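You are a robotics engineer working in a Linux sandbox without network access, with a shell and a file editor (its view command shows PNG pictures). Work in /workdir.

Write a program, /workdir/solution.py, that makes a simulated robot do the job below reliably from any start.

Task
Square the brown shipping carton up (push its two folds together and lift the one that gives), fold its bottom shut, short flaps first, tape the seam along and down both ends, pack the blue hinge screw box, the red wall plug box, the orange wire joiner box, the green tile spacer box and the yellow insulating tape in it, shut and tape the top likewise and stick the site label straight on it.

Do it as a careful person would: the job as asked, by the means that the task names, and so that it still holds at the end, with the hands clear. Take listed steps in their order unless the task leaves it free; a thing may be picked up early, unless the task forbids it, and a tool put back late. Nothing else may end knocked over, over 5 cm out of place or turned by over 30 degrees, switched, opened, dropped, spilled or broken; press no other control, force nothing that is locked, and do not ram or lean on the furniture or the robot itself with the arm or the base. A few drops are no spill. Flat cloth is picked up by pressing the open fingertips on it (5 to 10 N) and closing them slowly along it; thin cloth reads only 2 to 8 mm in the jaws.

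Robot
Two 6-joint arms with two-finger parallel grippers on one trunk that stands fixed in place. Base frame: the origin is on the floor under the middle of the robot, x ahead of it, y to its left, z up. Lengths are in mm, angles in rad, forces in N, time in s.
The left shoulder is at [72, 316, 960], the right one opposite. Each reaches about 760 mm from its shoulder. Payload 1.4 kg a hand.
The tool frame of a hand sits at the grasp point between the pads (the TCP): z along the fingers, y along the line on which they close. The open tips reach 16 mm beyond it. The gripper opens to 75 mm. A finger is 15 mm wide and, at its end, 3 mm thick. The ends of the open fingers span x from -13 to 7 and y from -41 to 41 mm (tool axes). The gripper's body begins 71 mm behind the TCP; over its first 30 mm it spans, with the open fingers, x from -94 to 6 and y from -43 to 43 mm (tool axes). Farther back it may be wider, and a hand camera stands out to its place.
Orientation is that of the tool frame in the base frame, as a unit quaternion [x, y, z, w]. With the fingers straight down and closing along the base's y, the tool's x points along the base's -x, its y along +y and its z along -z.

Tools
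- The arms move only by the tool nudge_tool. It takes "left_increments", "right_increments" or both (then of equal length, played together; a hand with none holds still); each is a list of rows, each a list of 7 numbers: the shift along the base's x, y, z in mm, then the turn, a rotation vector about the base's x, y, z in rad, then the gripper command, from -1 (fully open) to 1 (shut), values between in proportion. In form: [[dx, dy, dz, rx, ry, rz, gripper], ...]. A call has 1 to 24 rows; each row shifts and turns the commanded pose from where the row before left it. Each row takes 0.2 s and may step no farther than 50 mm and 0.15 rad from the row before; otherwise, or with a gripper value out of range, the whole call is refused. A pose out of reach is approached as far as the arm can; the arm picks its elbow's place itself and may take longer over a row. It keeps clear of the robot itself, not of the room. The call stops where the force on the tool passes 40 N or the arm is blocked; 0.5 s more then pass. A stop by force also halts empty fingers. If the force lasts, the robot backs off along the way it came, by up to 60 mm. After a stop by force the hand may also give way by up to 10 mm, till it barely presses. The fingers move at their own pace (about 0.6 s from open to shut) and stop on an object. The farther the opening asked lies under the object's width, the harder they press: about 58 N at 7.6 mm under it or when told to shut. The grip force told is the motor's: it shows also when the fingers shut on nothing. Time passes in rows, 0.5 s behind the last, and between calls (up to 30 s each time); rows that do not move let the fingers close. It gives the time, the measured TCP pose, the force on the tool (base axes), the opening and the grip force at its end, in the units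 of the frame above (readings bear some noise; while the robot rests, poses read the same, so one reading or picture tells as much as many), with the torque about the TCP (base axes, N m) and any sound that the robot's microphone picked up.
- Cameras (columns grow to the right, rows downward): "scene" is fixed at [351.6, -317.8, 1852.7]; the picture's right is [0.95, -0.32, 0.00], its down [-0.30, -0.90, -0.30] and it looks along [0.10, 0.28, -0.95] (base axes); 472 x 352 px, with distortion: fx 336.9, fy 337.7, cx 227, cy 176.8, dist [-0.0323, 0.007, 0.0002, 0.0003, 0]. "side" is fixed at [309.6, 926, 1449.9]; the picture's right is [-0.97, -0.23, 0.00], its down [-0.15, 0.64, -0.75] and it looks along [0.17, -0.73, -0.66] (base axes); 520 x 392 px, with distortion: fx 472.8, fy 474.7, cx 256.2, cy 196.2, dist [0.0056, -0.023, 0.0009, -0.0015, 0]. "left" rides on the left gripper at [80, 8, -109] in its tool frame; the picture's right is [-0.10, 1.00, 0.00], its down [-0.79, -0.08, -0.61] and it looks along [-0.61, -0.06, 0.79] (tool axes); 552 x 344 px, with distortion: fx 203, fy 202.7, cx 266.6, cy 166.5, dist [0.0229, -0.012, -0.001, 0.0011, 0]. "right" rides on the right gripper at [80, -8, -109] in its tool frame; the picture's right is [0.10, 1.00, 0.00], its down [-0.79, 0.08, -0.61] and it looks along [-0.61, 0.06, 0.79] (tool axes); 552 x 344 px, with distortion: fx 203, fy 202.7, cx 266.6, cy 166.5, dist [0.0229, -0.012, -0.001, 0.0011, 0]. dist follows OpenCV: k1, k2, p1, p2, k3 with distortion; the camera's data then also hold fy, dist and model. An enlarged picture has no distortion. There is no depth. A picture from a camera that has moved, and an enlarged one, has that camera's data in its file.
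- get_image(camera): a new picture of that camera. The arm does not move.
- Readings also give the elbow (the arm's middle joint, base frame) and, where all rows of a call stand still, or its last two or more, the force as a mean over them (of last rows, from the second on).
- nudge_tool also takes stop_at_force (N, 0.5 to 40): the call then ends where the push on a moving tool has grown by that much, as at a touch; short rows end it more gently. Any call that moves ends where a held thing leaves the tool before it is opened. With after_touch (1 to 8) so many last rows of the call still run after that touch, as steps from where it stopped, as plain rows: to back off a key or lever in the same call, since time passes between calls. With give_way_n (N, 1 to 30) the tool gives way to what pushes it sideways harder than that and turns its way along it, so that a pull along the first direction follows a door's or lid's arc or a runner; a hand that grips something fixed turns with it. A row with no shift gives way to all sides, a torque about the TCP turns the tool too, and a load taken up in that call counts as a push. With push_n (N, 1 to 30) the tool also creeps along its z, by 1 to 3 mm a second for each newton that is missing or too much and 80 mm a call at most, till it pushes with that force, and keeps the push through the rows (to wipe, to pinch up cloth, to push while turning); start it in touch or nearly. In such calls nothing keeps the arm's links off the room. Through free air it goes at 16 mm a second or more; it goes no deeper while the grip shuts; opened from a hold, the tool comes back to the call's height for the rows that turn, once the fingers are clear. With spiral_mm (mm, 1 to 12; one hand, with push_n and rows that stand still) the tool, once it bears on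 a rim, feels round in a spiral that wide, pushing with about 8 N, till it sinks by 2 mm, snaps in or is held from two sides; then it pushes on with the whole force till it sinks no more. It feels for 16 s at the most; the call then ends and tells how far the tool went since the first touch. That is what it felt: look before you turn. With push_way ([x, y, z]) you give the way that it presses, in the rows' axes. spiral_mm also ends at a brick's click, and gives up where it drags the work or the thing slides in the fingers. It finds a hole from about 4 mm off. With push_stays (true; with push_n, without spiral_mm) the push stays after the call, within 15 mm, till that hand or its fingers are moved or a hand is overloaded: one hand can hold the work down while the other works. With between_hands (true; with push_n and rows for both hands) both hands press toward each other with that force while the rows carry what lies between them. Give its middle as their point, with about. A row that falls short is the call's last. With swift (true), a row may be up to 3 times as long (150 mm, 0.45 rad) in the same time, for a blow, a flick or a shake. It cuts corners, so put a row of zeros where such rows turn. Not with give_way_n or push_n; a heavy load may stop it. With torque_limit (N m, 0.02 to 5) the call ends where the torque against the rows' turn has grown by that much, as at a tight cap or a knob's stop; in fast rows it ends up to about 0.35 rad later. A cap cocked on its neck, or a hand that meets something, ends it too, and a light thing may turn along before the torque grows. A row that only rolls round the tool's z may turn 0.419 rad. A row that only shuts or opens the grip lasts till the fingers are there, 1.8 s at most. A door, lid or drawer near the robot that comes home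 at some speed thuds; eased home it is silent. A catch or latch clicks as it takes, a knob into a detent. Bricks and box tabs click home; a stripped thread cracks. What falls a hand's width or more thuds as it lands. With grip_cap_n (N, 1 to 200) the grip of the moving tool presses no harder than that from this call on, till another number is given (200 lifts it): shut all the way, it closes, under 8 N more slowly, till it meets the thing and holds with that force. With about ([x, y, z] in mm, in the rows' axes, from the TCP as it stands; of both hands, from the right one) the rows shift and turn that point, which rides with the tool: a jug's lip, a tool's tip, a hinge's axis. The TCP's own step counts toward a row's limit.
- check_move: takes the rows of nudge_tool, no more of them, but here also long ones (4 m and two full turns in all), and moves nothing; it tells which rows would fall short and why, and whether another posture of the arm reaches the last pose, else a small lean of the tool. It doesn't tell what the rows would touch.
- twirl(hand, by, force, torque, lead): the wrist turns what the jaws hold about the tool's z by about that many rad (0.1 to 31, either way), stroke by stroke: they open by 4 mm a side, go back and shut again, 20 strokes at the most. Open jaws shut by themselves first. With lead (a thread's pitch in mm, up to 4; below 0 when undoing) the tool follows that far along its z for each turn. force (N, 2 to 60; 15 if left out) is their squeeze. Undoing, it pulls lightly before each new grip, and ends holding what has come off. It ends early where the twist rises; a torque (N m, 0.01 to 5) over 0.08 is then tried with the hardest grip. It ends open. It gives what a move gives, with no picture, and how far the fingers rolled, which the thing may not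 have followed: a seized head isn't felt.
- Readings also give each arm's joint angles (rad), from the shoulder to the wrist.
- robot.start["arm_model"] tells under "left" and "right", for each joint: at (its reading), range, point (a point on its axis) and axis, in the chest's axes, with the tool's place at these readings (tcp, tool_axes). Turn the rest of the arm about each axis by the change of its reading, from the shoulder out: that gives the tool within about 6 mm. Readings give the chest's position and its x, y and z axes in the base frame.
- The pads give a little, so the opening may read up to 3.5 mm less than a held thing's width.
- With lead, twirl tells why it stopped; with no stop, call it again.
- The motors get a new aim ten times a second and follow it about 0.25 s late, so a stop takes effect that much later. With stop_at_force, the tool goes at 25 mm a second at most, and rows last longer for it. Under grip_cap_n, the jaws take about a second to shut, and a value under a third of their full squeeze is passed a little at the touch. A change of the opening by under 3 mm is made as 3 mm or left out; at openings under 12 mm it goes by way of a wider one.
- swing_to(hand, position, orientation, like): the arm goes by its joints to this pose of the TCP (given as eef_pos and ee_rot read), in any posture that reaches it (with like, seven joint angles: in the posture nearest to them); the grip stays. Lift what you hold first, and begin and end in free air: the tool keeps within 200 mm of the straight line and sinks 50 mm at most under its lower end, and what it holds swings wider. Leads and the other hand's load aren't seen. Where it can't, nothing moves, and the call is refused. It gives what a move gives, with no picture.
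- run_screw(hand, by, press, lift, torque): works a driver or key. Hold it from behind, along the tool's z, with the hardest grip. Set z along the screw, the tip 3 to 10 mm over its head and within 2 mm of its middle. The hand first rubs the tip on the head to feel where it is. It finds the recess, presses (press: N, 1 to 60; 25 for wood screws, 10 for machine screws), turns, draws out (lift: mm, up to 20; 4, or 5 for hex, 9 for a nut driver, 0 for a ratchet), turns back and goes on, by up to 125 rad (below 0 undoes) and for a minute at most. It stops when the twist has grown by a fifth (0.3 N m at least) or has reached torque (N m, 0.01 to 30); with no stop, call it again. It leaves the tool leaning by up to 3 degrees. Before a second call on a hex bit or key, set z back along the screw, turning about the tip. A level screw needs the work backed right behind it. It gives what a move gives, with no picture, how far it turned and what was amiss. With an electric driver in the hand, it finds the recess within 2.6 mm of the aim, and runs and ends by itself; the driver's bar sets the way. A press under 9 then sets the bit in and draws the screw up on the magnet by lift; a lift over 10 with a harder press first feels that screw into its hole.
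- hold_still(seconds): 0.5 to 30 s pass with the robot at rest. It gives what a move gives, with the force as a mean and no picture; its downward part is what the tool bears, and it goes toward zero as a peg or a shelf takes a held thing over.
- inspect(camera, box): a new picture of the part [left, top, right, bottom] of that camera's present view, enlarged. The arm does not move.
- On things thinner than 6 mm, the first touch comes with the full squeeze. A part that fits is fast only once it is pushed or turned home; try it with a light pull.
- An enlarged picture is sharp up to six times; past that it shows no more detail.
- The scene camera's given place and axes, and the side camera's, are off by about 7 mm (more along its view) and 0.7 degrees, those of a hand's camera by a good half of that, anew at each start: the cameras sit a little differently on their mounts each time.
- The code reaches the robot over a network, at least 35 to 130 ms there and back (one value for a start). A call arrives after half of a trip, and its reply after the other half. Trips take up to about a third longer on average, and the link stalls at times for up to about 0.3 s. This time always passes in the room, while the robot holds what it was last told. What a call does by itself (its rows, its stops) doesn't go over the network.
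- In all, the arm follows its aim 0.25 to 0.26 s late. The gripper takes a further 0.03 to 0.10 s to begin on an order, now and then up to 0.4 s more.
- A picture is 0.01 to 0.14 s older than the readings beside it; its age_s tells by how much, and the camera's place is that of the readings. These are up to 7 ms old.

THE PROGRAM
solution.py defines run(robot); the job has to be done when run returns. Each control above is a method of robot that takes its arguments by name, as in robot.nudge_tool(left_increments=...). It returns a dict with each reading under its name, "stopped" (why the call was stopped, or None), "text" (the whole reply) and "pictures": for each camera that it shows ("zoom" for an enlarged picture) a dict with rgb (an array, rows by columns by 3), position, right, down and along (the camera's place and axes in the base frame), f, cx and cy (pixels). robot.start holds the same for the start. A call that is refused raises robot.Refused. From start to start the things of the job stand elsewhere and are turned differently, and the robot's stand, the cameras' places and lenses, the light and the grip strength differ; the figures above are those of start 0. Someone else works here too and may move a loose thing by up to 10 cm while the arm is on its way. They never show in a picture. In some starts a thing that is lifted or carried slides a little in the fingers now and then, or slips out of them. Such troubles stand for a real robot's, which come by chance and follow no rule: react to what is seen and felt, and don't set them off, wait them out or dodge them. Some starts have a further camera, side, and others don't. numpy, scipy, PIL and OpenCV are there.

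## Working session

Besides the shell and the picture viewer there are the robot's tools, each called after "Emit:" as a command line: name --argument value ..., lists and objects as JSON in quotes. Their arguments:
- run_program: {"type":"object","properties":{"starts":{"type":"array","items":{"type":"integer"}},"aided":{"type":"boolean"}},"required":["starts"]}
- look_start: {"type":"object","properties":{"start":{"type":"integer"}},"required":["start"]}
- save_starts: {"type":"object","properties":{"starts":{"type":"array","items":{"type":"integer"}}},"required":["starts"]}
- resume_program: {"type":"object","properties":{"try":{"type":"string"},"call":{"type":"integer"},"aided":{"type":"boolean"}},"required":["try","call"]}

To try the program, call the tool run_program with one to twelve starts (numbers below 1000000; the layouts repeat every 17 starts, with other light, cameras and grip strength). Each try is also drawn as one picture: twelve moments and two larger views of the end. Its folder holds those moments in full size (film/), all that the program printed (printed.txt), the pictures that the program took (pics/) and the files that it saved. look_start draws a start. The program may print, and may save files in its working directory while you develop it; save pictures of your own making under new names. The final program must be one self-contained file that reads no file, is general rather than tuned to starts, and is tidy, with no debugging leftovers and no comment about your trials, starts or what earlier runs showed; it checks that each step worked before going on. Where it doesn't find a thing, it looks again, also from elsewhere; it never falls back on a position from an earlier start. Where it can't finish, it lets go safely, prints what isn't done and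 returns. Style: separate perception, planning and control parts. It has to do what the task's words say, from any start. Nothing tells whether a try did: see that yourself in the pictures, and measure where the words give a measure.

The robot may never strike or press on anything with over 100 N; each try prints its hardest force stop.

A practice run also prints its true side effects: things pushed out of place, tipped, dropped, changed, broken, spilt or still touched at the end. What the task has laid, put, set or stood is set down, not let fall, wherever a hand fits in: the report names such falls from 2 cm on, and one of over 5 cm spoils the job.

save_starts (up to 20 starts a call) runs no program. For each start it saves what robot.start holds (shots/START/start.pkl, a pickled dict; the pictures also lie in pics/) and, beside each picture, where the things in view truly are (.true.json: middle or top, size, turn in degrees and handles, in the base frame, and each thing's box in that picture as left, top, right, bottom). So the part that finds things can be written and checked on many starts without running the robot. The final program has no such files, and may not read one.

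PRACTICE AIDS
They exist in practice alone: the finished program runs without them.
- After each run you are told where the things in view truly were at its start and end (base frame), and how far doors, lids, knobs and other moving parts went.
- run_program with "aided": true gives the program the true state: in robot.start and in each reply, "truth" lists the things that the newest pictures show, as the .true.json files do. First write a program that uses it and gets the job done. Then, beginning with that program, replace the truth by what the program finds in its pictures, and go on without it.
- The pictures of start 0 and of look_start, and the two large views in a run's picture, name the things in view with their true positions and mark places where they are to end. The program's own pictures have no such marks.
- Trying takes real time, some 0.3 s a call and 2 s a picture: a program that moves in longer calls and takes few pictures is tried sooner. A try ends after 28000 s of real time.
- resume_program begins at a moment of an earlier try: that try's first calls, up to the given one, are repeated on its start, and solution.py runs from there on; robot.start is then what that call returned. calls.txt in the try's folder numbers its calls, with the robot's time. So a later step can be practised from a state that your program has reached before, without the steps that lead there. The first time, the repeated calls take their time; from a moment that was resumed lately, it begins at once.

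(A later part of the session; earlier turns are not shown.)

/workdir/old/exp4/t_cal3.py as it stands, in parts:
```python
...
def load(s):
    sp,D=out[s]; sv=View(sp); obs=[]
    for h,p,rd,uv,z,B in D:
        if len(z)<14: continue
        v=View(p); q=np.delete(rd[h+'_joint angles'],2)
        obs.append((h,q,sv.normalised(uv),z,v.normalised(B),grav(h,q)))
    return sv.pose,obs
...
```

```bash
cd /workdir; cat src/p_steps.py
```

```text
# ======================================================================================
# CONTROL: finding the things
# ======================================================================================
UNKNOWN_ROOM = [Box(Pose((500, 0, 780)), (700, 1400, 90)), Box(Pose((810, 0, 900)), (400, 1400, 400))]
WELL_SEEN = 3.5  # misfit in mm up to which a sighting is trusted


def find_flat_carton(views):
    carton, share = fit_carton(views, guess_flat_carton(Chart(views, (170, -450), (750, 400), TABLE_Z + 13)), None, 10)
    require(share > 0.6, 'the flat carton is not to be found')
    return carton


def look_round(w):
    """Surveys the table from above, then from both hands, and calibrates the arms and cameras on what they share."""
    arms, eyes, room = w.arms, w.eyes, w.room
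    arms.grip(dict.fromkeys(HANDS, 75))
    for hand in HANDS:
        w.travel(hand, PARKED, UNKNOWN_ROOM)
    survey = eyes.survey()
    marks, pictures, mounts, shots = Marks(survey, find_flat_carton(survey)), {}, {}, {}
    for hand in HANDS:
        pictures[hand] = []
        for q in CALIBRATION_JOINTS:
            w.travel(hand, vec(*q), UNKNOWN_ROOM)
            pictures[hand].append((eyes.picture(hand), arms.joints(hand)))
        w.travel(hand, PARKED, UNKNOWN_ROOM)
        mounts[hand] = find_mount(hand, [view for view, _ in pictures[hand]])
        shots[hand] = [shot for shot in itertools.starmap(marks.shot, pictures[hand]) if shot]
        require(shots[hand], 'the %s hand camera shows nothing to calibrate on' % hand)
    eyes.scene, arms.model, _ = calibrate(eyes.scene, mounts, shots)
    survey = [view.seen_from(eyes.scene) for view in survey]
    close = {hand: [view.seen_from(arms.model[hand].tool(q) * arms.model[hand].mount) for view, q in pictures[hand]] for hand in HANDS}

    def anywhere(finder, hand, low, high, z=TABLE_Z):
        found = finder(Chart(survey, low, high, z))
        for view in close[hand]:
            if found.misfit > WELL_SEEN:
                found = best_of([found, finder(Chart([view], low, high, z))])
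        return found.pose if found.misfit < 3 * WELL_SEEN else None

    room.carton, w.carton_seen_at = find_flat_carton(survey), arms.moves
    room.board = find_board(Chart(survey, (400, -600), (1100, 500), TABLE_Z, step=2.5)).pose
    room.gun = anywhere(find_gun, 'right', (150, -700), (800, -50))
    room.feeder = anywhere(find_label, 'right', (150, -750), (750, -200), LABEL_Z)
    sightings = {goods: anywhere(functools.partial(find_goods, goods=goods), 'left', (150, 0), (850, 650)) for goods in GOODS}
    room.goods = {goods: pose for goods, pose in sightings.items() if pose}


def things_found(w):
    return w.room.carton and w.room.gun and w.room.feeder


# ======================================================================================
# CONTROL: squaring the carton up and turning it
# ======================================================================================
def slide_flat_carton(w):
    arms, carton = w.arms, w.carton()
    target = flat_site(w.room, w.arms.model)
    arms.grip(dict.fromkeys(HANDS, 0))
    for hand in HANDS:
        w.travel(hand, on_flat_carton(carton, hand, 25))
    w.expect(target)
    arms.move({hand: on_flat_carton(carton, hand, 0, -7 * Z) for hand in HANDS}, step=10)
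    drag = {hand: target.ground.R.T @ unit(on_flat_carton(target, hand, 0).p - on_flat_carton(carton, hand, 0).p) for hand in HANDS}
    arms.move({hand: on_flat_carton(target, hand, 0, 3 * drag[hand] - 7 * Z) for hand in HANDS}, step=10)
    arms.move({hand: [on_flat_carton(target, hand, 0, -3 * Z), on_flat_carton(target, hand, 30)] for hand in HANDS}, step=12)
    w.suppose(target)


def flat_carton_placed(w):
    return w.carton().shear != FLAT or flat_site(w.room, w.arms.model) == w.room.carton


def pin_lower_layer(w, carton):
    """Slips the left fingertips in between the two layers of flaps and presses the lower one on the table."""
    arms, ground = w.arms, carton.ground.inv()
    for rise in (5.0, 6.5, 3.8, 8.0):
        arms.go('left', [wedge(carton, -148, 12), wedge(carton, -148, 0, -2.5 * Z)], step=5)
        table = (ground * arms.tip('left'))[2]
        entry = wedge(carton, -148, table + rise)
        arms.go('left', entry)
        arms.settle('left', entry, 0.7)
        arms.shift('left', 26 * carton.ground.R[:, 0], step=4)
        x = (ground * arms.tip('left'))[0]
        arms.go('left', wedge(carton, x, table + CARD, vec(1, 0, -8)), step=5)
        x, _, z = ground * arms.tip('left')
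        if x > -131 and 0 < z - table < 7:
            return
        arms.go('left', [wedge(carton, x, z + 1), wedge(carton, -150, z + 1)], step=10)
    raise Trouble('the fingertips do not get in between the layers of the flat carton')


def square_up(w):
    """Holds the lower layer, pushes the right fold toward the left one and lifts it, well past square, so that it stays."""
    arms, carton = w.arms, w.carton()
    start = carton.shear - FLAT
    arms.grip(dict.fromkeys(HANDS, 0))
    w.expect(*(carton.but(shear=shear) for shear in (0, -45)))
    if start < 10:
        w.travel('right', at_right_fold(carton, -220, 35))
        w.travel('left', wedge(carton, -150, 25))
        arms.go('right', at_right_fold(carton, -220, 13, -6 * Z), step=6)
        pin_lower_layer(w, carton)
        arms.go('right', [at_right_fold(carton, y, z) for y, z in ((-220, 40), (-301, 40), (-301, 10))])
        arms.go('right', [at_right_fold(carton, -300, 0, -Z), at_right_fold(carton, -290, 1, 3 * Y)], step=5)
    else:
        w.travel('left', wedge(carton, -118, 22))
        arms.go('left', wedge(carton, -118, CARD, vec(1, 0, -8)), step=6)
        w.travel('right', raising_wall(carton, start).moved(-25 * Y))
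    angles = [angle for angle in (8, 15, 25, 40, 55, 70, 90, 105, 120, 130, 140) if angle > start]
    arms.go('right', [raising_wall(carton, angle, vec(0, 2, 1) if angle < 100 else Y) for angle in angles], step=12)
    arms.wait(4)
    arms.go('right', [raising_wall(carton, angle) for angle in (125, 110, 90, 75)], step=15)
    arms.move({'right': raising_wall(carton, 75).moved(vec(0, -40, 30)), 'left': [wedge(carton, -122, 14), wedge(carton, -150, 45)]})
    w.suppose(carton.but(shear=0))


def squared(w):
    return not w.carton().lying or abs(w.carton().shear) < 15


def stand_up(w):
    """Lifts the lying carton by its topmost flap, so that it comes to stand with its open end up."""
    arms, carton = w.arms, w.carton()
    K, standing = carton.pose, carton.but(x=SITE[0], y=SITE[1], yaw=0, lying=False)
    arms.grip({'left': 44})
    w.travel('left', before_top_flap(K))
    w.expect(standing)
    arms.go('left', astride_top_flap(K), step=15)
    arms.grip({'left': 18}, cap=25)
    arms.opening['left'] = 0
    arms.go('left', [on_top_flap(K, 25)] * 4, step=5)
    require(1 < arms.width('left') < 12, 'the topmost flap is not between the fingers')
    arms.go('left', tipping_up(carton), step=14, turn=4.5)
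    w.suppose(standing)
    arms.grip({'left': 30})
    arms.go('left', arms.goal['left'].backed(60).turned(rot(Y, -8), arms.goal['left'].p))


def standing(w):
    return not w.carton().lying


def carry_by_short_flaps(w, carton, target):
    arms, away = w.arms, vec(-15, 0, 48)
    arms.grip(dict.fromkeys(HANDS, 40))
    for hand in HANDS:
        w.travel(hand, on_standing_flap(carton, hand).moved(away))
    arms.move({hand: on_standing_flap(carton, hand) for hand in HANDS}, step=15)
    arms.grip(dict.fromkeys(HANDS, 0), cap=25, rows=4)
    require(min(map(arms.width, HANDS)) > 0.8, 'a short flap is not between the fingers')
    arms.move({hand: [on_standing_flap(at, hand).moved(up * Z) for at, up in ((carton, 8), (target, 8), (target, 0))] for hand in HANDS},
              step=8, turn=3.5)
    arms.grip(dict.fromkeys(HANDS, 30))
    arms.move({hand: on_standing_flap(target, hand).moved(away) for hand in HANDS})


def take_by_end_walls(w, K, x, z, press):
    w.arms.grip(dict.fromkeys(HANDS, 0))
    for hand in HANDS:
        w.travel(hand, on_end_wall(K, hand, x, z, gap=30))
    w.arms.move({hand: [on_end_wall(K, hand, x, z, gap=3), on_end_wall(K, hand, x, z, press=press)] for hand in HANDS}, step=11)


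def put_on_site(w):
    """Moves the standing carton to where both hands reach all of it, and sets it square."""
    carton = w.carton()
    target = carton.but(x=SITE[0], y=SITE[1], yaw=0, shear=0)
    w.expect(target)
    if max(carton.upper) < 15:
        carry_by_short_flaps(w, carton, target)
    else:
        take_by_end_walls(w, carton.pose, 0, 15, 6)
        w.arms.move({hand: [on_end_wall(target.pose, hand, 0, 15, press=6), on_end_wall(target.pose, hand, 0, 15, gap=30)] for hand in HANDS},
                    step=8)
    w.suppose(target)


def on_site(w):
    carton = w.carton()
    strict = max(carton.upper) < 15
    return norm(SITE - carton[:2]) < (15 if strict else 30) and abs(carton.yaw) < (4 if strict else 7) and (abs(carton.shear) < 3 or not strict)


def swing_over(w):
    """Lifts the carton by two points near one side, so that it swings over, and lays it down with its open end near."""
    carton = w.carton()
    K, x, z = carton.pose, -58, -11
    lying = Carton(min(485, w.room.board.p[0] - 120) if w.room.board else 485, SITE[1], 0, True, carton.shear, UP, FOLDED)
    take_by_end_walls(w, K, x, z, 5)
    w.expect(lying)
    start, end = K * vec(x, 0, z), vec(lying.x + z, lying.y, TABLE_Z + FLANK - x)
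    top = TABLE_Z + math.hypot(FLANK - x, carton.depth + z) + 12
    way = (((start[0] + 10, start[1], (start[2] + top) / 2, carton.yaw), 0.6), ((start[0] + 40, start[1], top, carton.yaw), 0.6),
           ((end[0] - 25, end[1], top, 0), 0.6), ((*end, 0), -0.5))
    for place, lift in way:
        w.arms.move({hand: on_end_wall(level_pose(*place), hand, 0, 0, press=5, lift=lift) for hand in HANDS}, step=10)
    w.arms.move({hand: on_end_wall(level_pose(*end, 0), hand, 0, 0, gap=35) for hand in HANDS}, step=12)
    w.suppose(lying)


def swung_over(w):
    return w.carton().lower == FOLDED


# ======================================================================================
# CONTROL: folding the flaps
# ======================================================================================
SHORT_FLAP_REST, LONG_FLAP_REST = 58, 52  # where the flaps spring back to


def fold_short_flap(w, hand):
    """Folds a short flap past level, so that it springs back only part of the way."""
    arms, carton, other = w.arms, w.carton(), OTHER[hand]
    K, flap = carton.pose, END_FLAP[hand]
    start = max(0, carton.upper[flap])
    arms.grip(dict.fromkeys(HANDS, 0))
    w.travel(hand, on_short_flap(K, hand, start, 25))
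    w.travel(other, on_end_wall(K, other, 0, 35, gap=25))
    w.expect(carton.with_flaps({flap: SHORT_FLAP_REST}), carton.with_flaps({flap: 30}))
    way = [folding_short_flap(K, hand, angle) for angle in (start, 6, 13, 25, 35, 45, 58, 70, 85, 100, 112) if angle >= start]
    arms.move({h: [poses[h] for poses in way] for h in HANDS}, step=10)
    arms.move({hand: [on_short_flap(K, hand, angle, gap) for angle, gap in ((100, 8), (85, 8), (70, 10), (55, 25))],
               other: on_end_wall(K, other, 0, 35, gap=25)}, step=20)
    w.suppose(w.guesses[0])


def short_flap_folded(w, hand):
    return w.carton().upper[END_FLAP[hand]] > 48


def fold_long_flaps(w):
    """The right hand keeps the short flaps down while the left one folds the far flap on to them; then the near flap."""
    arms, carton = w.arms, w.carton()
    K, shut = carton.pose, carton.but(upper=(LONG_FLAP_REST, LONG_FLAP_REST, 84, 84))
    start = max(0, carton.upper[FAR])
    if start < 40:
        arms.grip({'left': 34, 'right': 0})
        w.travel('right', bridging(K, 55))
        w.travel('left', on_far_flap_end(K, start).backed(55))
        w.expect(shut, shut.with_flaps({NEAR: 0}), shut.with_flaps({NEAR: 0, FAR: 25}))
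        arms.move({'right': bridging(K, 2, 6), 'left': on_far_flap_end(K, start)}, step=14)
        arms.grip({'left': 0}, cap=25, rows=5)
        require(arms.width('left') > 0.8, 'the far flap is not between the fingers')
        arms.go('left', [on_far_flap_end(K, angle, True) for angle in (3, 10, 18, 26, 34, 38) if angle > start], step=12, turn=4.5)
        arms.go('right', [bridging(K, 50).moved(-10 * Y), bridging(K, 60).moved(-110 * Y)])
        arms.go('left', [on_far_flap_end(K, angle, True) for angle in (48, 58, 66)], step=12, turn=4.5)
        w.suppose(shut.with_flaps({NEAR: carton.upper[NEAR], FAR: 66}))
        w.travel('right', on_far_flap(K, 66, 25))
        arms.go('right', on_far_flap(K, 66, press=6), step=8)
        arms.opening['left'] = 16
        arms.go('left', [on_far_flap_end(K, 66)] * 3, loose=True)
        arms.go('left', on_far_flap_end(K, 66).backed(65), step=15, loose=True)
    else:
        arms.grip({'right': 0})
        w.travel('right', on_far_flap(K, start, 25))
        w.expect(shut)
        arms.go('right', on_far_flap(K, start, press=3), step=8)
    arms.go('right', [on_far_flap(K, 78, press=6), on_far_flap(K, 90, press=14)], step=10)
    w.suppose(shut.with_flaps({NEAR: carton.upper[NEAR], FAR: 90}))
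    start = max(0, carton.upper[NEAR])
    arms.grip({'left': 0})
    w.travel('left', on_near_flap(K, start, 22))
    arms.go('left', on_near_flap(K, start), step=8)
    arms.go('left', [on_near_flap(K, angle, press=5 + angle / 20) for angle in np.linspace(start, 90, 13)[1:]], step=15)
    arms.move({'left': [on_near_flap(K, 90), on_near_flap(K, 70, 8), on_near_flap(K, 50, 25)],
               'right': [on_far_flap(K, 90), on_far_flap(K, 70, 8), on_far_flap(K, 50, 25)]}, step=15)
    w.suppose(shut)


def long_flaps_folded(w):
    return min(w.carton().upper[:2]) > 40


# ======================================================================================
# CONTROL: taping
# ======================================================================================
def note_gun_held(w, held):
    w.gun_held, w.room.gun = held, None
    w.arms.load['right'] = Load(placed(GUN_BALLS, held), GUN_WEIGHT, held * GUN_MASS_CENTRE)


def take_gun(w):
    """Takes the gun lightly by the end of its handle and lifts it till it hangs; then grips it hard."""
    arms, room = w.arms, w.room
    arms.grip({'right': 75})
    for _ in range(3):
        aimed = room.gun
        w.travel('right', gun_grip(aimed).moved(130 * Z))
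        found = find_gun(w.eyes.chart('right', aimed * vec(60, 0, 0), 260))
        require(found.misfit < 2 * WELL_SEEN, 'the tape gun is not where it was')
        room.gun = found.pose
        if norm(room.gun.p - aimed.p) < 20:
            break
    gun = room.gun
    w.gun_home = w.gun_home or gun
    arms.grip({'right': 42})
    arms.go('right', [gun_grip(gun).moved(50 * Z), gun_grip(gun)], step=14)
    arms.settle('right', gun_grip(gun), 1.5)
    arms.grip({'right': 0}, cap=9, rows=4)
    require(16 < arms.width('right') < 27, "the tape gun's handle is not between the fingers")
    arms.go('right', hoisting_gun(gun), step=12, turn=3.5)
    arms.grip({'right': 0}, cap=200, rows=3)
    note_gun_held(w, HANGING_GUN)


def gun_in_hand(w):
    return w.arms.load['right'] is not None and 16 < w.arms.width('right') < 27


def roll(w, K, *stations, step=12.0, azimuth=0.0):
    """Takes the gun's roller through stations (y, z, lean, force)."""
    w.arms.go('right', [rolling(K, w.gun_held, *station, azimuth=azimuth) for station in stations], step=step)


def rest_gun(w):
    w.travel('right', Pose((470, -400, 1085), heading(2)))


def tape_right_half(w):
    """The left hand presses the flaps shut while the gun runs along the seam to the right and down that end."""
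    arms, carton = w.arms, w.carton()
    K, shut, down = carton.pose, carton.but(upper=FOLDED), -6.5 * Z
    arms.grip({'left': PALM_OPENING})
    w.travel('left', palm(K, 38, 85, -45, 85))
    w.expect(shut)
    arms.go('left', [palm(K, 38, 85, -45, height, -press * Z) for height, press in ((50, 3), (25, 7), (0, 15))], step=12)
    w.suppose(shut)
    w.travel('right', rolling(K, w.gun_held, 28, TOP + 35, 50))
    roll(w, K, (28, TOP + 12, 50, down))
    roll(w, K, (-110, TOP + 12, 55, down))
    roll(w, K, (-110, TOP + 20, 58), (-END - 20, TOP + 12, 62), (-END - 18, TOP - 20, 65))
    roll(w, K, (-END - 12, TOP - 20, 65, 6 * Y))
    roll(w, K, (-END - 12, TOP - 55, 65, 6 * Y), step=8)
    roll(w, K, (-END - 16, TOP - 55, 65), (-END - 70, TOP - 40, 45), (-END - 90, TOP + 70, 30), step=25)
    arms.go('left', [palm(K, 38, 85, -45, 0, -4 * Z), palm(K, 38, 85, -45, 60)], step=20)
    rest_gun(w)


def tape_left_half(w):
    """The left hand anchors the carton while the gun runs up the left end and on along the seam."""
    arms, K, down = w.arms, w.carton().pose, -7 * Z
    arms.grip({'left': PALM_OPENING})
    w.travel('left', palm(K, -42, -55, -15, 30))
    arms.go('left', palm(K, -42, -55, -15, 0, -20 * Z), step=15)
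    w.travel('right', rolling(K, w.gun_held, END + 35, TOP - 46, 3, azimuth=5))
    arms.go('left', palm(K, -42, -55, -15, 0, vec(0, 3.5, -20)))
    roll(w, K, (END + 12, TOP - 48, 3, -6.5 * Y), azimuth=5)
    roll(w, K, (END + 12, TOP - 16, 3, -6.5 * Y), step=8, azimuth=5)
    roll(w, K, (END + 20, TOP - 16, 8), (END + 18, TOP + 20, 18), (112, TOP + 22, 25), azimuth=8)
    roll(w, K, (112, TOP + 12, 25, down), azimuth=8)
    roll(w, K, (15, TOP + 12, 25, down), azimuth=8)
    roll(w, K, (15, TOP + 45, 25), (-190, TOP + 60, 25), step=25)
    arms.go('left', [palm(K, -42, -55, -15, 0, -3 * Z), palm(K, -42, -55, -15, 40)], step=20)
    rest_gun(w)


def taped(w, hand):
    return False


def put_gun_back(w):
    """Stands the gun on its toe, loosens the grip and lets it swing back till it lies where it was taken."""
    arms, home, held = w.arms, w.gun_home, w.gun_held
    w.travel('right', Pose(*[getattr(lowering_gun(home, held, 68, 60), name) for name in 'pR']))
    arms.load['right'], w.room.gun = None, home
    arms.go('right', lowering_gun(home, held, 68), step=10)
    arms.grip({'right': 0}, cap=9, rows=3)
    arms.go('right', [lowering_gun(home, held, angle, borne=1.8 if angle else 0) for angle in (60, 52, 44, 36, 28, 20, 12, 5, 0)],
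            step=14, turn=5)
    arms.grip({'right': 42})
    arms.shift('right', 90 * Z)


def gun_put_back(w):
    return w.arms.load['right'] is None


# ======================================================================================
# CONTROL: packing
# ======================================================================================
def sight_goods(w, goods):
    """Hovers over a thing and looks at it, till it is where it was expected."""
    arms, room = w.arms, w.room
    arms.grip({'left': 75})
    for _ in range(4):
        plan, aimed = plan_packing(arms.model['left'], room, goods, slot_pose(room, goods)), room.goods[goods]
        w.travel('left', plan.pick.backed(120))
        chart = w.eyes.chart('left', aimed.p, 200)
        found = find_goods(chart, goods)
        require(found.misfit < 2 * WELL_SEEN, 'the %s is not where it was' % goods.name)
        room.goods[goods] = found.pose
        if norm(found.pose.p - aimed.p) < 25:
            return


def pack(w, goods):
    arms, room, width = w.arms, w.room, goods.size[1]
    w.carton()
    sight_goods(w, goods)
    slot = slot_pose(room, goods)
    plan = plan_packing(arms.model['left'], room, goods, slot)
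    arms.grip({'left': min(75, width + 20)})
    w.travel('left', plan.pick.backed(50))
    arms.go('left', plan.pick, step=12)
    arms.settle('left', plan.pick, 1.5)
    arms.grip({'left': 0}, cap=14, rows=5)
    require(abs(arms.width('left') - width) < 7, 'the %s is not between the fingers' % goods.name)
    del room.goods[goods]
    arms.load['left'] = Load(placed(goods_balls(goods), plan.grip.inv()), 1.0, plan.grip.inv().p)
    arms.go('left', plan.pick.moved(55 * Z).backed(10), step=15)
    way = w.space('left').way_up(plan.place.moved(4 * Z), 185)
    w.travel('left', way[-1])
    arms.go('left', way[-2::-1] + [plan.place], step=16)
    arms.load['left'], room.goods[goods] = None, slot
    arms.grip({'left': width + SPARE})
    arms.go('left', way, step=20, loose=True)


def packed(w, goods):
    return goods in w.room.goods and np.all(np.abs(w.room.carton.pose.inv() * w.room.goods[goods].p) < (INNER_W, INNER_L, TOP))


# ======================================================================================
# CONTROL: the label
# ======================================================================================
def stick_label(w):
    """Peels the label off by its free end, lays it on the carton and presses it on."""
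    arms, feeder = w.arms, w.room.feeder
    K = w.carton().pose
    place = label_place(K)
    pitch, azimuth = max(itertools.product((18, 25, 35, 45), (20, 30, 40, 10)), key=lambda way: min(0.1, arms.model['right'].margin(
        [on_label_end(feeder, LABEL_GRIP, z, way[1], way[0], back) for z, back in ((0, 35), (0, 0), (110, 0))] +
        [on_label_end(place, x, z, way[1], way[0]) for x, z in ((-27, 90), (-40, 9), (-120, 40))])))
    arms.grip({'left': 0, 'right': 30})
    before = on_label_end(feeder, LABEL_GRIP, 0, azimuth, pitch, 35)
    w.travel('right', before)
    arms.settle('right', before)
    arms.shift('right', 35 * before.R[:, 2], step=10)
    arms.grip({'right': 0}, cap=20, rows=4)
    arms.go('right', on_label_end(feeder, LABEL_GRIP, 110, azimuth, pitch), step=8)
    arms.load['right'] = Load(vec(0, 0, 50, 65)[None], 0.0, TIP)
    over = on_label_end(place, LABEL_GRIP + 15, 90, azimuth, pitch)
    w.travel('right', over)
    arms.settle('right', over)
    offset = arms.goal['right'].p - over.p
    arms.load['right'] = None
    arms.go('right', [on_label_end(place, LABEL_GRIP + x, z, azimuth, pitch).moved(offset) for x, z in ((15, 55), (7, 38), (2, 20), (0, 9))], step=8)

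    def dab(*spots):
        arms.go('left', [on_label(place, x, y, z, press) for x, y in spots for z, press in ((20, 0), (2, 6), (2, 6), (20, 0))], step=15)

    w.travel('left', on_label(place, 45, 0, 40))
    dab((45, 0), (25, 0))
    arms.go('left', [on_label(place, 5, 0, 20), on_label(place, 5, 0, 2, 10)], step=15)
    arms.grip({'right': 14}, rows=3)
    arms.go('right', [on_label_end(place, x, z, azimuth, pitch) for x, z in ((-55, 14), (-100, 14), (-120, 40))], step=6, loose=True)
    arms.go('left', on_label(place, 5, 0, 20))
    dab((-12, 0), (-30, 0), (-48, 0))
    arms.go('left', on_label(place, -48, 0, 60))


def labelled(w):
    return False
```

```bash
cd /workdir; cat src/q_run.py src/z_dev.py; cat cfg.sh mk.sh lg br rep.py; cat dry.py
```

```text
# ======================================================================================
# CONTROL: the job
# ======================================================================================
Step = collections.namedtuple('Step', 'name act done')


def for_one(name, act, done, which):
    return Step(name, lambda w: act(w, which), lambda w: done(w, which))


def closing(end):
    """The steps that fold and tape one end of the carton."""
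    placing = Step('setting the carton in place', put_on_site, on_site)
    return [placing, for_one("folding the %s's left flap" % end, fold_short_flap, short_flap_folded, 'left'),
            placing, for_one("folding the %s's right flap" % end, fold_short_flap, short_flap_folded, 'right'),
            placing, Step("folding the %s's long flaps" % end, fold_long_flaps, long_flaps_folded),
            placing, Step('taking the tape gun', take_gun, gun_in_hand),
            Step("taping the %s's right half" % end, tape_right_half, lambda w: taped(w, 'right')),
            Step("taping the %s's left half" % end, tape_left_half, lambda w: taped(w, 'left')),
            Step('putting the tape gun back', put_gun_back, gun_put_back)]


STEPS = [Step('finding the things', look_round, things_found),
         Step('sliding the flat carton within reach', slide_flat_carton, flat_carton_placed),
         Step('squaring the carton up', square_up, squared),
         Step('standing it bottom up', stand_up, standing),
         *closing('bottom'),
         Step('laying it down', swing_over, swung_over),
         Step('standing it upright', stand_up, standing),
         Step('setting the carton in place', put_on_site, on_site),
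         *(for_one('packing the ' + goods.name, pack, packed, goods) for goods in GOODS),
         *closing('top'),
         Step('sticking the label on', stick_label, labelled)]


def recover(w):
    w.arms.grip({hand: min(75, w.arms.width(hand) + 15) for hand in HANDS if not w.arms.load[hand]})
    w.stand_back()


def carry_out(w, step, tries=3):
    """Does a step unless it is done, checks it, and tries again where it did not work."""
    complaint = 'it did not work'
    for attempt in range(tries + 1):
        try:
            if step.done(w):
                return
            if attempt < tries:
                step.act(w)
        except Trouble as trouble:
            complaint = str(trouble)
            recover(w)
    raise Trouble(complaint)


def run(robot):
    w = Work(robot)
    for index, step in enumerate(STEPS):
        try:
            carry_out(w, step)
        except Trouble as trouble:
            print('Gave up at %s: %s.' % (step.name, trouble))
            print('Not done: %s.' % '; '.join(dict.fromkeys(step.name for step in STEPS[index:])))
            return
    w.stand_back()


# ---- development layer (never part of the final program) ----
import glob, io, os, pickle, sys, time, traceback
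np.set_printoptions(precision=0, suppress=True, linewidth=220)
_LOG = open('log.txt', 'w')
SLOW = None; TRIES = 3
LAST_STEP, SNAP, SNAP_CAMS, ASSIST, FORCE = 99, None, ('side',), set(), set()
def log(*a):
    print(*a, file=_LOG); _LOG.flush()
def fmt(v, k=0): return '(' + ' '.join('%.*f' % (k, x) for x in v) + ')'
def cfmt(c): return 'none' if c is None else '%s%s y%.1f s%.0f %s' % ('L' if c.lying else 'S', fmt(c[:2]), c.yaw, c.shear, fmt(c.upper))
def where():
    fr = sys._getframe(2)
    while fr.f_back and (fr.f_code.co_name in ('go', 'shift', 'settle', 'travel', 'roll', 'stand_back', 'dab', 'move', 'play', 'grip', 'picture', 'chart', 'call', '<listcomp>', '<dictcomp>') or fr.f_code.co_name.startswith('_')):
        last = fr.f_code.co_name; fr = fr.f_back
    return '%s:%d' % (fr.f_code.co_name, fr.f_lineno - fr.f_code.co_firstlineno)
def true_carton(T, top):
    f = T.get('carton')
    if not f: return None
    walls = sorted((t for k, t in T.items() if k.endswith(' wall')), key=lambda t: -t['n'])
    now = 2 if not walls else walls[0]['now'] if 'back' not in walls[0]['name'] else 180 - walls[0]['now']
    shear, yaw, lying = (90 - now if top else now - 90), wrap(f['yaw'] + 90, 180), f['tilt'] < 45 or f['tilt'] > 135
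    if lying: d = vec(0, -2 * INNER_W * sin(shear) if top else 0, 0)
    else: d = vec(INNER_W * cos(shear) + CARD / 2, INNER_W * sin(shear), 0) * (-1 if top else 1)
    p = f['centre'] + rot(Z, yaw) @ d
    names = ('back', 'front', 'left', 'right') if top else ('front', 'back', 'left', 'right')
    upper = tuple(T.get('carton %s %s flap' % (n, 'top' if top else 'bottom'), {}).get('now', 0) for n in names)
    return Carton(p[0], p[1], yaw, lying, FLAT if shear < -85 else shear, upper, FOLDED if top else UP)

class Spy:
    def __init__(self, robot):
        self._r = robot; self.start = robot.start; self.Refused = robot.Refused
        self.n = self.moved_at = 0; self.truth = {}; self.w = None; self.shown = ''; self.hist = []; self.busy = False
        self._take(robot.start)
    def _take(self, r):
        for t in r.get('truth', []): self.truth[t['name'].replace('brown shipping ', '')] = dict(t, n=self.n)
    def top(self):
        T = self.truth
        return bool(self.w and self.w.room.carton and self.w.room.carton.lower == FOLDED)
    def carton(self, top=None): return true_carton(self.truth, self.top() if top is None else top)
    def __getattr__(self, name):
        f = getattr(self._r, name)
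        def call(**kw):
            r = f(**kw); self.n += 1; self._take(r); at = where()
            self.hist.append((self.n, name, at, kw, {k: v for k, v in r.items() if k != 'pictures'}))
            if name in ('nudge_tool', 'hold_still'):
                self.moved_at = self.n; A = self.w.arms; s = ''
                extra = [l for l in r['text'].split('\n') if not l.startswith(('left_', 'right_', 'chest', 'time_s')) and 'joints allow' not in l and 'stops so far' not in l]
                for h in HANDS:
                    if h + '_increments' in kw:
                        P = A.model[h].tool(np.delete(np.array(r[h + '_joint angles'], float), 2))
                        s += ' %s%s e%s F%s w%.1f' % (h[0].upper(), fmt(P * TIP), fmt(P * TIP - A.goal[h] * TIP), fmt(r[h + '_wrist_force']), r[h + '_grip_width'])
                c = self.carton(); t = self.truth.get('carton')
                c = c and cfmt(c) + (' tilt%d' % t['tilt'] if t['tilt'] not in (0, 90, 180) else '')
                log('#%d %s%s%s' % (self.n, at, s, ' | ' + c if c and c != self.shown else ''), *extra); self.shown = c
            return r
        return call
    def snap(self, name, cam='side', at=None, size=520):
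        if cam not in self.start['pictures'] and cam not in self.cams: cam = 'scene'
        if cam in HANDS: p = self.get_image(camera=cam)['pictures'][cam]; v = View(p, self.w.eyes.place(cam))
        else:
            at = vec(*self.w.room.carton[:2], 850) if at is None else at
            p = self.inspect(camera=cam, box=View(self.cams[cam]).window(corners((size * .6,) * 3) + at))['pictures']['zoom']
            v = View(p, self.w.eyes.scene if cam == 'scene' else None)
        cv2.imwrite('s%04d_%s_%s.png' % (self.n, name.replace(':', '-'), cam), p['rgb'][..., ::-1])
        return v

def _dump(obj, name):
    class P(pickle.Pickler):
        def persistent_id(self, o):
            if o is SPY: return 'robot'
            if isinstance(o, type) and globals().get(o.__name__) is o: return o.__name__
    import copyreg
    def enc(o):
        if o is SPY: return ('@robot',)
        if isinstance(o, tuple) and hasattr(o, '_fields'): return ('@nt', type(o).__name__, [enc(x) for x in o])
        if isinstance(o, tuple): return ('@t', [enc(x) for x in o])
        if isinstance(o, list): return [enc(x) for x in o]
        if isinstance(o, dict): return ('@d', [(enc(k), enc(v)) for k, v in o.items()])
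        if globals().get(type(o).__name__) is type(o):
            if id(o) in memo: return ('@ref', id(o))
            memo[id(o)] = o
            return ('@o', type(o).__name__, id(o), {k: enc(v) for k, v in o.__dict__.items()})
        return o
    memo = {}
    pickle.dump(enc(obj), open(name, 'wb'))
def _load(name, robot=None):
    memo = {}
    def dec(o):
        if isinstance(o, list): return [dec(x) for x in o]
        if not isinstance(o, tuple): return o
        if o[0] == '@robot': return robot
        if o[0] == '@nt': return globals()[o[1]](*dec(o[2]))
        if o[0] == '@t': return tuple(dec(o[1]))
        if o[0] == '@d': return {dec(k): dec(v) for k, v in o[1]}
        if o[0] == '@ref': return memo[o[1]]
        x = memo[o[2]] = object.__new__(globals()[o[1]]); x.__dict__.update({k: dec(v) for k, v in o[3].items()}); return x
    return dec(pickle.load(open(name, 'rb')))
def _key(r): return '%.1f_%d' % (r['time_s'], round(1000 * sum(abs(x) for h in HANDS for x in r[h + '_joint angles'])))

_picture = Eyes.picture
def _pic(self, camera, points=None):
    v = _picture(self, camera, points)
    _dump(dict(view=v, truth=SPY.truth, balls=self.hidden(), tools={h: self.body.read(h) for h in HANDS}, room=SPY.w.room, guesses=SPY.w.guesses,
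               widths={h: self.body.width(h) for h in HANDS}), 'p%04d_%s_%s.pkl' % (SPY.n, where().split(':')[0], camera))
    return v
Eyes.picture = _pic
_carton = Eyes.carton
def _see_carton(self, guesses, *a, **k):
    try: c = _carton(self, guesses, *a, **k)
    except Trouble:
        if 'carton' not in ASSIST: raise
        c = None
    t = SPY.carton(c.lower == FOLDED if c else guesses[0].lower == FOLDED)
    log('   SEEN', cfmt(c), ' TRUE', cfmt(t))
    if t and c and (norm(np.subtract(c[:2], t[:2])) > 7 or abs(c.yaw - t.yaw) > 2.5 or abs(c.shear - t.shear) > 4 or np.abs(np.subtract(c.upper, t.upper)).max() > 9 or c.lying != t.lying):
        log('   !! carton seen wrongly'); c = None if 'carton' in ASSIST else c
    return c or t
Eyes.carton = _see_carton
_move = Arms.move
def _moved(self, goals, **k):
    at = where(); legs = [goals]
    if SLOW and re.search(SLOW, at) and sys._getframe(2).f_code.co_name != 'travel':
        G = {h: g if isinstance(g, list) else [g] for h, g in goals.items()}
        legs = [{h: g[min(i, len(g) - 1)] for h, g in G.items()} for i in range(max(map(len, G.values())))]
    for leg in legs:
        try: _move(self, leg, **k)
        finally:
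            if SNAP and re.search(SNAP, at):
                for cam in SNAP_CAMS: SPY.snap(at, cam)
Arms.move = _moved
_require = require
def require(c, why):
    if not c: log('   !! TROUBLE at', where(), why)
    _require(c, why)
def report_things(w):
    T = SPY.truth; s = []
    for g, p in w.room.goods.items():
        t = T.get(g.name)
        if t: s.append('%s %s %.0f' % (g.name[:3], fmt(p.p - t['centre']), wrap(p.yaw - t['yaw'], 180)))
    t = T.get('red tape gun')
    if t and w.room.gun: s.append('gun %s %.1f' % (fmt((w.room.gun * vec(90, 17, 0)) - t['centre']), wrap(w.room.gun.yaw - t['yaw'])))
    t = T.get('site label')
    if t and w.room.feeder: s.append('label %s %.1f' % (fmt(w.room.feeder.p - t['centre']), wrap(w.room.feeder.yaw - t['yaw'] - 90)))
    log('   THINGS', ', '.join(s), '| carton', cfmt(w.room.carton), 'TRUE', cfmt(SPY.carton()), '| board', w.room.board and fmt(w.room.board.p))
def after_step(w, i):
    if i == 0: report_things(w)
def before_all(w): pass
def _traced(i, step):
    def act(w):
        _dump((i, SPY.moved_at, w, SPY.truth, SPY.cams), 'ck_%s.pkl' % _key(w.arms.reply))
        log('== %d %s (resume at %d, t=%.0f)' % (i, step.name, SPY.moved_at, w.arms.reply['time_s']))
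        try: step.act(w)
        except Trouble as e: log('   !! step failed:', e); SPY.snap('fail', 'side'); raise
        after_step(w, i)
    return step._replace(act=act)
def run(robot):
    global SPY
    SPY = Spy(robot); first = 0; t0 = time.process_time()
    found = sorted(glob.glob('/workdir/runs/*/ck_%s.pkl' % _key(robot.start)), key=os.path.getmtime) if robot.start['time_s'] > 0.5 else []
    if found:
        first, SPY.n, w, T, SPY.cams = _load(found[0], SPY); SPY.truth = dict(T, **SPY.truth); SPY.moved_at = SPY.n; log('resumed from', found[0])
    else:
        w = Work(SPY); SPY.cams = {k: v for k, v in robot.start['pictures'].items() if k not in HANDS}
    SPY.w = w; i = first
    try:
        before_all(w)
        for i, step in enumerate(STEPS):
            if first <= i <= LAST_STEP:
                if i in FORCE or (found and i == first): FORCE.discard(i); once = [False]; step = step._replace(done=lambda w, d=step.done, once=once: once.pop() if once else d(w))
                carry_out(w, _traced(i, step), TRIES)
        w.stand_back(); _dump((min(LAST_STEP, i) + 1, SPY.moved_at, w, SPY.truth, SPY.cams), 'ck_%s.pkl' % _key(w.arms.reply))
        log('== end (resume at %d)' % SPY.moved_at); print('reached the end, cpu %.0f' % (time.process_time() - t0))
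    except Trouble as e:
        log('GAVE UP', e); print('gave up at', i, STEPS[i].name, e)
    except Exception:
        log(traceback.format_exc()); print(traceback.format_exc().splitlines()[-1])
    pickle.dump(SPY.hist, open('hist.pkl', 'wb'))
#!/bin/bash
# cfg.sh 'python lines' : build the dev program with these settings
cd /workdir; echo -e "$1" > exp/cfg.py; ./mk.sh dev exp/cfg.py
#!/bin/bash
# mk.sh            -> final solution.py ;  mk.sh dev [extra.py] -> with the development layer
cd /workdir; cat src/[a-y]_*.py > solution.py
if [ "$1" = dev ]; then cat src/z_dev.py $2 >> solution.py; fi
python3 -m py_compile solution.py
#!/usr/bin/env python3
"""lg [run|-] [first step] [last step] [regex]: the log of a run"""
import sys,glob,re,os
a=sys.argv[1:]+[None]*4
runs=sorted(glob.glob('/workdir/runs/*'),key=lambda s:(int(os.path.basename(s).split('_')[0]),s))
if a[0] in(None,'-'): a[0]=os.path.basename(runs[-1]).split('_')[0]
n,_,st=a[0].partition('_')
for r in runs:
    b=os.path.basename(r)
    if int(b.split('_')[0])!=int(n) or (st and b.split('start')[1]!=st): continue
    print('#####',b); step=-1; lo=int(a[1] or -1); hi=int(a[2] or (a[1] if a[1] else 99))
    for l in open(r+'/log.txt'):
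        m=re.match(r'== (\d+)',l)
        if m: step=int(m.group(1))
        if lo<=step<=hi and re.search(a[3] or '',l): print(l.rstrip().replace('-0 ','0 ').replace('-0)','0)'))
#!/bin/bash
# br run [first last]: brief log
./lg $1 ${2:-0} ${3:-99} '^==|!!|SEEN|GAVE|Error|THINGS|CHECK' | sed -E 's/^== ([0-9]+) (.{0,22}).*\(resume at ([0-9]+).*/[\1 \2 @\3]/; s/ +SEEN .* TRUE / /' | awk '/^\[|^#####/{printf "\n"} {printf "%s", $0}END{printf "\n"}'
"""helpers for editing the sources"""
import re
def sub(f,a,b,n=1):
    p='/workdir/src/'+f; s=open(p).read(); assert s.count(a)>=1,('missing',a); assert n==0 or s.count(a)==n,('count',s.count(a),a); open(p,'w').write(s.replace(a,b))
def fn(f,name,new):
    """replaces a top-level function or class"""
    p='/workdir/src/'+f; s=open(p).read(); m=re.search(r'^(def|class) %s\b.*?(?=^\n\n\S|\Z)'%name,s,re.S|re.M); assert m,name
    new=new.strip('\n'); open(p,'w').write(s[:m.start()]+(new+'\n'+s[m.end():] if new else s[m.end():].lstrip('\n')))
def meth(f,name,new):
    p='/workdir/src/'+f; s=open(p).read(); ms=list(re.finditer(r'^    def %s\(.*?(?=^\n    def |^\n    @|^\n\n\S|\Z)'%name,s,re.S|re.M)); assert len(ms)==1,name; m=ms[0]
    new=new.strip('\n'); open(p,'w').write(s[:m.start()]+(new+'\n'+s[m.end():] if new else s[m.end()+1:]))
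#!/usr/bin/env python3
"""dry.py [layouts] [-v] [-s first last] [-e seed]: kinematic dry run of the whole job with perfect sight"""
import sys,glob,pickle,time,traceback
for f in sorted(glob.glob('/workdir/src/[a-y]_*.py')): exec(compile(open(f).read(),f,'exec'))
np.set_printoptions(precision=0,suppress=True,linewidth=200)
LAY=pickle.load(open('/workdir/old/lay.pkl','rb')); V='-v' in sys.argv
def opt(k,n): 
    if k not in sys.argv: return None
    i=sys.argv.index(k); v=sys.argv[i+1:i+1+n]; del sys.argv[i:i+1+n]; return v
RANGE=opt('-s',2); SEED=opt('-e',1); EXTRA=opt('-x',1)
def get(L,word):
    for k,v in L.items():
        if word in k and v is not None and len(v): return np.array(v if np.ndim(v)==1 else v[0],float)
def furnish(room,n):
    L=LAY[n]; c=get(L,'carton'); room.carton=Carton(c[0],c[1],c[2]+90,True,FLAT,UP,UP)
    for g in GOODS: v=get(L,g.name); room.goods[g]=level_pose(v[0],v[1],TABLE_Z+g.size[2]/2,v[2])
    v=get(L,'gun'); v=vec(c[0]+24,c[1]-391,2) if v is None else v; room.gun=level_pose(v[0],v[1],GUN_Z,v[2])*Pose((-90,-17,0))
    v=get(L,'label'); room.feeder=level_pose(v[0],v[1],LABEL_Z,v[2]+90)
    v=get(L,'board'); room.board=level_pose(v[0],v[1],TABLE_Z,v[2])
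class Fake:
    def __init__(s):
        s.P={h:ideal_arm(h,PARKED)[2] for h in HANDS}; s.W={h:75 for h in HANDS}; s.t=0; s.n=0; s.start=s.reply(); s.notes=[]
        s.start['pictures']=pickle.load(open('/workdir/shots/8/start.pkl','rb'))['pictures']
    def reply(s):
        r=dict(stopped=None,text='',time_s=s.t)
        for h in HANDS:
            q=ideal_joints(h,s.P[h]); r[h+'_eef_pos']=s.P[h].p; r[h+'_ee_rot']=Rotation.from_matrix(s.P[h].R).as_quat(); r[h+'_joint angles']=np.insert(q,2,0); r[h+'_grip_width']=s.W[h]
        return r
    def hold_still(s,seconds): s.t+=seconds; return s.reply()
    def nudge_tool(s,**k):
        s.n+=1
        for h in HANDS:
            for row in k.get(h+'_increments',[]):
                assert norm(row[:3])<=50 and norm(row[3:6])<=0.15,row
                s.P[h]=Pose(s.P[h].p+row[:3],exp_rot(row[3:6])@s.P[h].R); s.W[h]=(1-row[6])*37.5; n=len(k[h+'_increments'])
        s.t+=0.5+0.2*n; return s.reply()
def require(c,why):
    if not c and ('no free' in why or 'no way' in why): raise Trouble(why)
FOUND={}
def find_gun(ch): return Sighting(W.room.gun,0)
def find_goods(ch,g): return Sighting(W.room.goods[g],0)
Eyes.chart=lambda *a,**k:None
Eyes.carton=lambda s,g:g[0]
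_move=Arms.move
def move(s,goals,**k):
    fr=sys._getframe(1)
    while fr.f_code.co_name in('go','shift','settle','travel','roll','stand_back','dab'): tr=fr.f_code.co_name; fr=fr.f_back
    where='%s:%d'%(fr.f_code.co_name,fr.f_lineno); before=dict(s.goal); _move(s,goals,**k); out=[]
    G={h:g if isinstance(g,list) else [g] for h,g in goals.items()}; worst=collections.defaultdict(lambda:999)
    inside=[g for g in W.room.goods if packed(W,g)]
    others=Obstacles(W.room.boxes(without=('carton',*inside)+(('gun',) if 'gun' in where else ())+((CUR,) if 'pack' in where else ()))+TRUNK); tab=Obstacles([TABLE]); car=Obstacles(W.room.carton.boxes())
    for i in range(max(map(len,G.values()))):
        B={}
        for h in HANDS:
            P=G[h][min(i,len(G[h])-1)] if h in G else s.goal[h]; q=s.model[h].joints(P); B[h]=s.model[h].balls(q,s.outline(h))
            if h in G:
                m=joint_margin(q); qa=ideal_joints(h,s.aim_for(h,P))
                if 100*m<worst[h[0]+'m']: worst[h[0]+'m']=100*m; jj=np.argmin(np.minimum(q-JOINT_LOW,JOINT_HIGH-q))+1; FOUND[h[0]+'m']=jj
                for key,O in(('o',others),('t',tab),('c',car)): worst[h[0]+key]=min(worst[h[0]+key],O.clearance(B[h]))
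        worst['gap']=min(worst['gap'],gap_between(B['left'],B['right']))
    lim=dict(m=4,o=5,t=-3,c=-6,p=8)
    bad=['%s %.0f'%(k+(str(FOUND[k]) if k[-1]=='m' else ''),v) for k,v in worst.items() if V or v<lim[k[-1]]]
    if bad: NOTES.append(where+' '+' '.join(bad))
Arms.move=move
_joints=Arms.joints
Arms.joints=lambda s,h: s.model[h].joints(s.goal[h]) if hasattr(s,'goal') else _joints(s,h)
if EXTRA: exec(open(EXTRA[0]).read())
ALL=collections.defaultdict(list)
for n in [int(a) for a in sys.argv[1:] if a.isdigit()] or range(17):
    f=Fake(); W=Work(f); furnish(W.room,n); W.carton_seen_at=0; NOTES=[]; t0=time.time()
    if SEED:
        rng=np.random.default_rng(int(SEED[0])+n)
        for h in HANDS:
            e=rng.normal(size=15)*ARM_DOUBT; W.arms.model[h]=Arm(h,e[:6],e[6:9],e[9:12])
    for i,step in enumerate(STEPS):
        if i==0 or RANGE and not int(RANGE[0])<=i<=int(RANGE[1]): continue
        CUR=next((g for g in GOODS if g.name in step.name),None)
        try:
            if not step.done(W): step.act(W)
        except Exception as e:
            NOTES.append('FAIL %s: %s'%(step.name,traceback.format_exc()[-400:] if not isinstance(e,Trouble) else e)); 
            if not CUR: break
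            W.arms.load['left']=None; W.room.goods[CUR]=slot_pose(W.room,CUR)
        if i==1: NOTES.append('flat at %s from %s'%(np.round(W.room.carton[:3]),LAY[n]['carton'] if 'carton' in LAY[n] else get(LAY[n],'carton')))
        ALL[n]+=['%d %s'%(i,x) for x in NOTES]; NOTES=[]
    ALL[n]+=NOTES
    print('== layout',n,'calls',f.n,'robot %.0f s'%f.t,'cpu %.0f'%(time.time()-t0)); print('\n'.join(ALL[n]))
```

```bash
cd /workdir; ls runs | tail -22; ls runs/062_start0 | head -40; ls exp old; python3 - <<'E'
import pickle,glob
H=pickle.load(open('runs/062_start0/hist.pkl','rb'))
names={}
for n,name,at,kw,r in H:
    for t in r.get('truth',[]): names[t['name']]=t
for k,t in names.items(): print({a:b for a,b in t.items() if a!='box'})
E
```

```text
048_start8
049_start8
050_start8
051_start8
052_start8
053_start8
054_start8
055_start8
056_start8
057_start13
057_start2
057_start3
057_start8
060_start0
060_start3
060_start6
060_start8
061_start3
062_start0
062_start12
062_start2
062_start3
calls.txt
ck_0.0_12954.pkl
ck_137.6_10339.pkl
ck_167.7_10310.pkl
ck_193.2_10325.pkl
ck_220.9_10309.pkl
ck_247.8_10337.pkl
ck_304.3_10314.pkl
ck_71.7_12730.pkl
film
film.png
hist.pkl
log.txt
p0003_survey_scene.pkl
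p0004_survey_scene.pkl
p0005_survey_scene.pkl
p0006_survey_scene.pkl
p0007_survey_scene.pkl
p0008_survey_scene.pkl
p0009_survey_scene.pkl
p0011_look_round_left.pkl
p0013_look_round_left.pkl
p0015_look_round_left.pkl
p0017_look_round_left.pkl
p0019_look_round_left.pkl
p0021_look_round_left.pkl
p0024_look_round_left.pkl
p0027_look_round_right.pkl
p0029_look_round_right.pkl
p0031_look_round_right.pkl
p0033_look_round_right.pkl
p0035_look_round_right.pkl
p0037_look_round_right.pkl
p0040_look_round_right.pkl
p0063_carton_scene.pkl
p0075_carton_scene.pkl
p0086_carton_scene.pkl
p0095_carton_scene.pkl
p0103_carton_scene.pkl
p0124_carton_scene.pkl
exp:
cfg.py
design_cal.py
offline.py
s1.py
t_cal.py
x.py

old:
cal.pkl
common.py
exp4
lay.pkl
layouts.pkl
lib1.py
src3
src4
truecams.pkl
{'name': 'brown shipping carton', 'centre': [352.0, -11.0, 876.0], 'size': [240.0, 101.0, 4.0], 'yaw': -91.0, 'tilt': 90, 'foot_top_z': [826.0, 927.0]}
{'name': 'blue hinge screw box', 'centre': [398.0, 312.0, 759.0], 'size': [90.0, 52.0, 38.0], 'yaw': 68.0, 'tilt': 0, 'foot_top_z': [740.0, 778.0]}
{'name': 'brown shipping carton inside', 'top': [439.0, -12.0, 921.0], 'size': [228.0, 158.0], 'yaw': -91.0}
{'name': 'red wall plug box', 'centre': [418.0, 500.0, 760.0], 'size': [95.0, 55.0, 40.0], 'yaw': -6.0, 'tilt': 0, 'foot_top_z': [740.0, 780.0]}
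{'name': 'orange wire joiner box', 'centre': [703.0, 355.0, 758.0], 'size': [75.0, 48.0, 36.0], 'yaw': -160.0, 'tilt': 0, 'foot_top_z': [740.0, 776.0]}
{'name': 'green tile spacer box', 'centre': [525.0, 311.0, 757.0], 'size': [85.0, 54.0, 34.0], 'yaw': -90.0, 'tilt': 0, 'foot_top_z': [740.0, 774.0]}
{'name': 'yellow insulating tape', 'centre': [632.0, 482.0, 749.0], 'size': [56.0, 56.0, 19.0], 'yaw': -110.0, 'tilt': 0, 'foot_top_z': [740.0, 759.0]}
{'name': 'site label', 'centre': [440.0, -415.0, 815.0], 'size': [76.0, 114.0, 0.0], 'yaw': -90.0, 'tilt': 0, 'foot_top_z': [814.0, 816.0]}
{'name': 'brown shipping carton back bottom flap', 'centre': [491.0, -18.0, 953.0], 'handles': [[463.0, -57.0, 974.0]], 'moves': 'turns', 'axis': [-0.02, -1.0, 0.0], 'pivot': [525.0, -19.0, 927.0], 'now': 52.9, 'shut_open': [90.0, 0.0]}
{'name': 'brown shipping carton right bottom flap', 'centre': [438.0, -93.0, 924.0], 'handles': [[413.0, -57.0, 925.0]], 'moves': 'turns', 'axis': [-1.0, 0.05, 0.0], 'pivot': [436.0, -136.0, 923.0], 'now': 88.8, 'shut_open': [90.0, 0.0]}
{'name': 'brown shipping carton front bottom flap', 'centre': [384.0, -11.0, 956.0], 'handles': [[410.0, 27.0, 980.0]], 'moves': 'turns', 'axis': [0.02, 1.0, 0.0], 'pivot': [352.0, -11.0, 927.0], 'now': 47.6, 'shut_open': [90.0, 0.0]}
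{'name': 'brown shipping carton left bottom flap', 'centre': [439.0, 64.0, 924.0], 'handles': [[464.0, 28.0, 925.0]], 'moves': 'turns', 'axis': [1.0, -0.05, 0.0], 'pivot': [441.0, 107.0, 923.0], 'now': 88.6, 'shut_open': [90.0, 0.0]}
{'name': 'brown shipping carton back wall', 'centre': [525.0, -19.0, 876.0], 'moves': 'turns', 'axis': [0.0, 0.0, 1.0], 'pivot': [521.0, -139.0, 876.0], 'now': 91.8, 'shut_open': [90.0, 0.0]}
{'name': 'brown shipping carton left wall', 'centre': [441.0, 107.0, 876.0], 'moves': 'turns', 'axis': [0.0, 0.0, 1.0], 'pivot': [526.0, 101.0, 876.0], 'now': 88.2, 'shut_open': [90.0, 0.0]}
{'name': 'brown shipping carton back top flap', 'centre': [525.0, -19.0, 783.0], 'handles': [[525.0, -19.0, 748.0]], 'moves': 'turns', 'axis': [0.02, 1.0, 0.0], 'pivot': [525.0, -19.0, 826.0], 'now': 0.3, 'shut_open': [90.0, 0.0]}
{'name': 'brown shipping carton front top flap', 'centre': [354.0, -11.0, 783.0], 'handles': [[355.0, -11.0, 748.0]], 'moves': 'turns', 'axis': [-0.02, -1.0, 0.0], 'pivot': [352.0, -11.0, 826.0], 'now': 2.3, 'shut_open': [90.0, 0.0]}
{'name': 'brown shipping carton left top flap', 'centre': [439.0, 107.0, 787.0], 'handles': [[439.0, 107.0, 752.0]], 'moves': 'turns', 'axis': [-1.0, 0.05, 0.0], 'pivot': [439.0, 107.0, 830.0], 'now': 0.0, 'shut_open': [90.0, 0.0]}
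{'name': 'brown shipping carton right top flap', 'centre': [435.0, -136.0, 786.0], 'handles': [[435.0, -136.0, 752.0]], 'moves': 'turns', 'axis': [1.0, -0.05, 0.0], 'pivot': [435.0, -136.0, 830.0], 'now': 0.0, 'shut_open': [90.0, 0.0]}
{'name': 'label feeder', 'centre': [466.0, -415.0, 777.0], 'size': [120.0, 118.0, 75.0], 'yaw': -90.0, 'tilt': 0, 'foot_top_z': [740.0, 815.0]}
{'name': 'red tape gun', 'centre': [544.0, -291.0, 769.0], 'size': [307.0, 125.0, 58.0], 'yaw': 2.0, 'tilt': 0, 'foot_top_z': [740.0, 798.0], 'handles': [[451.0, -312.0, 769.0]]}
{'name': 'brown shipping carton right wall', 'centre': [437.0, -136.0, 876.0], 'moves': 'turns', 'axis': [0.0, 0.0, 1.0], 'pivot': [352.0, -131.0, 876.0], 'now': 88.2, 'shut_open': [90.0, 0.0]}
```

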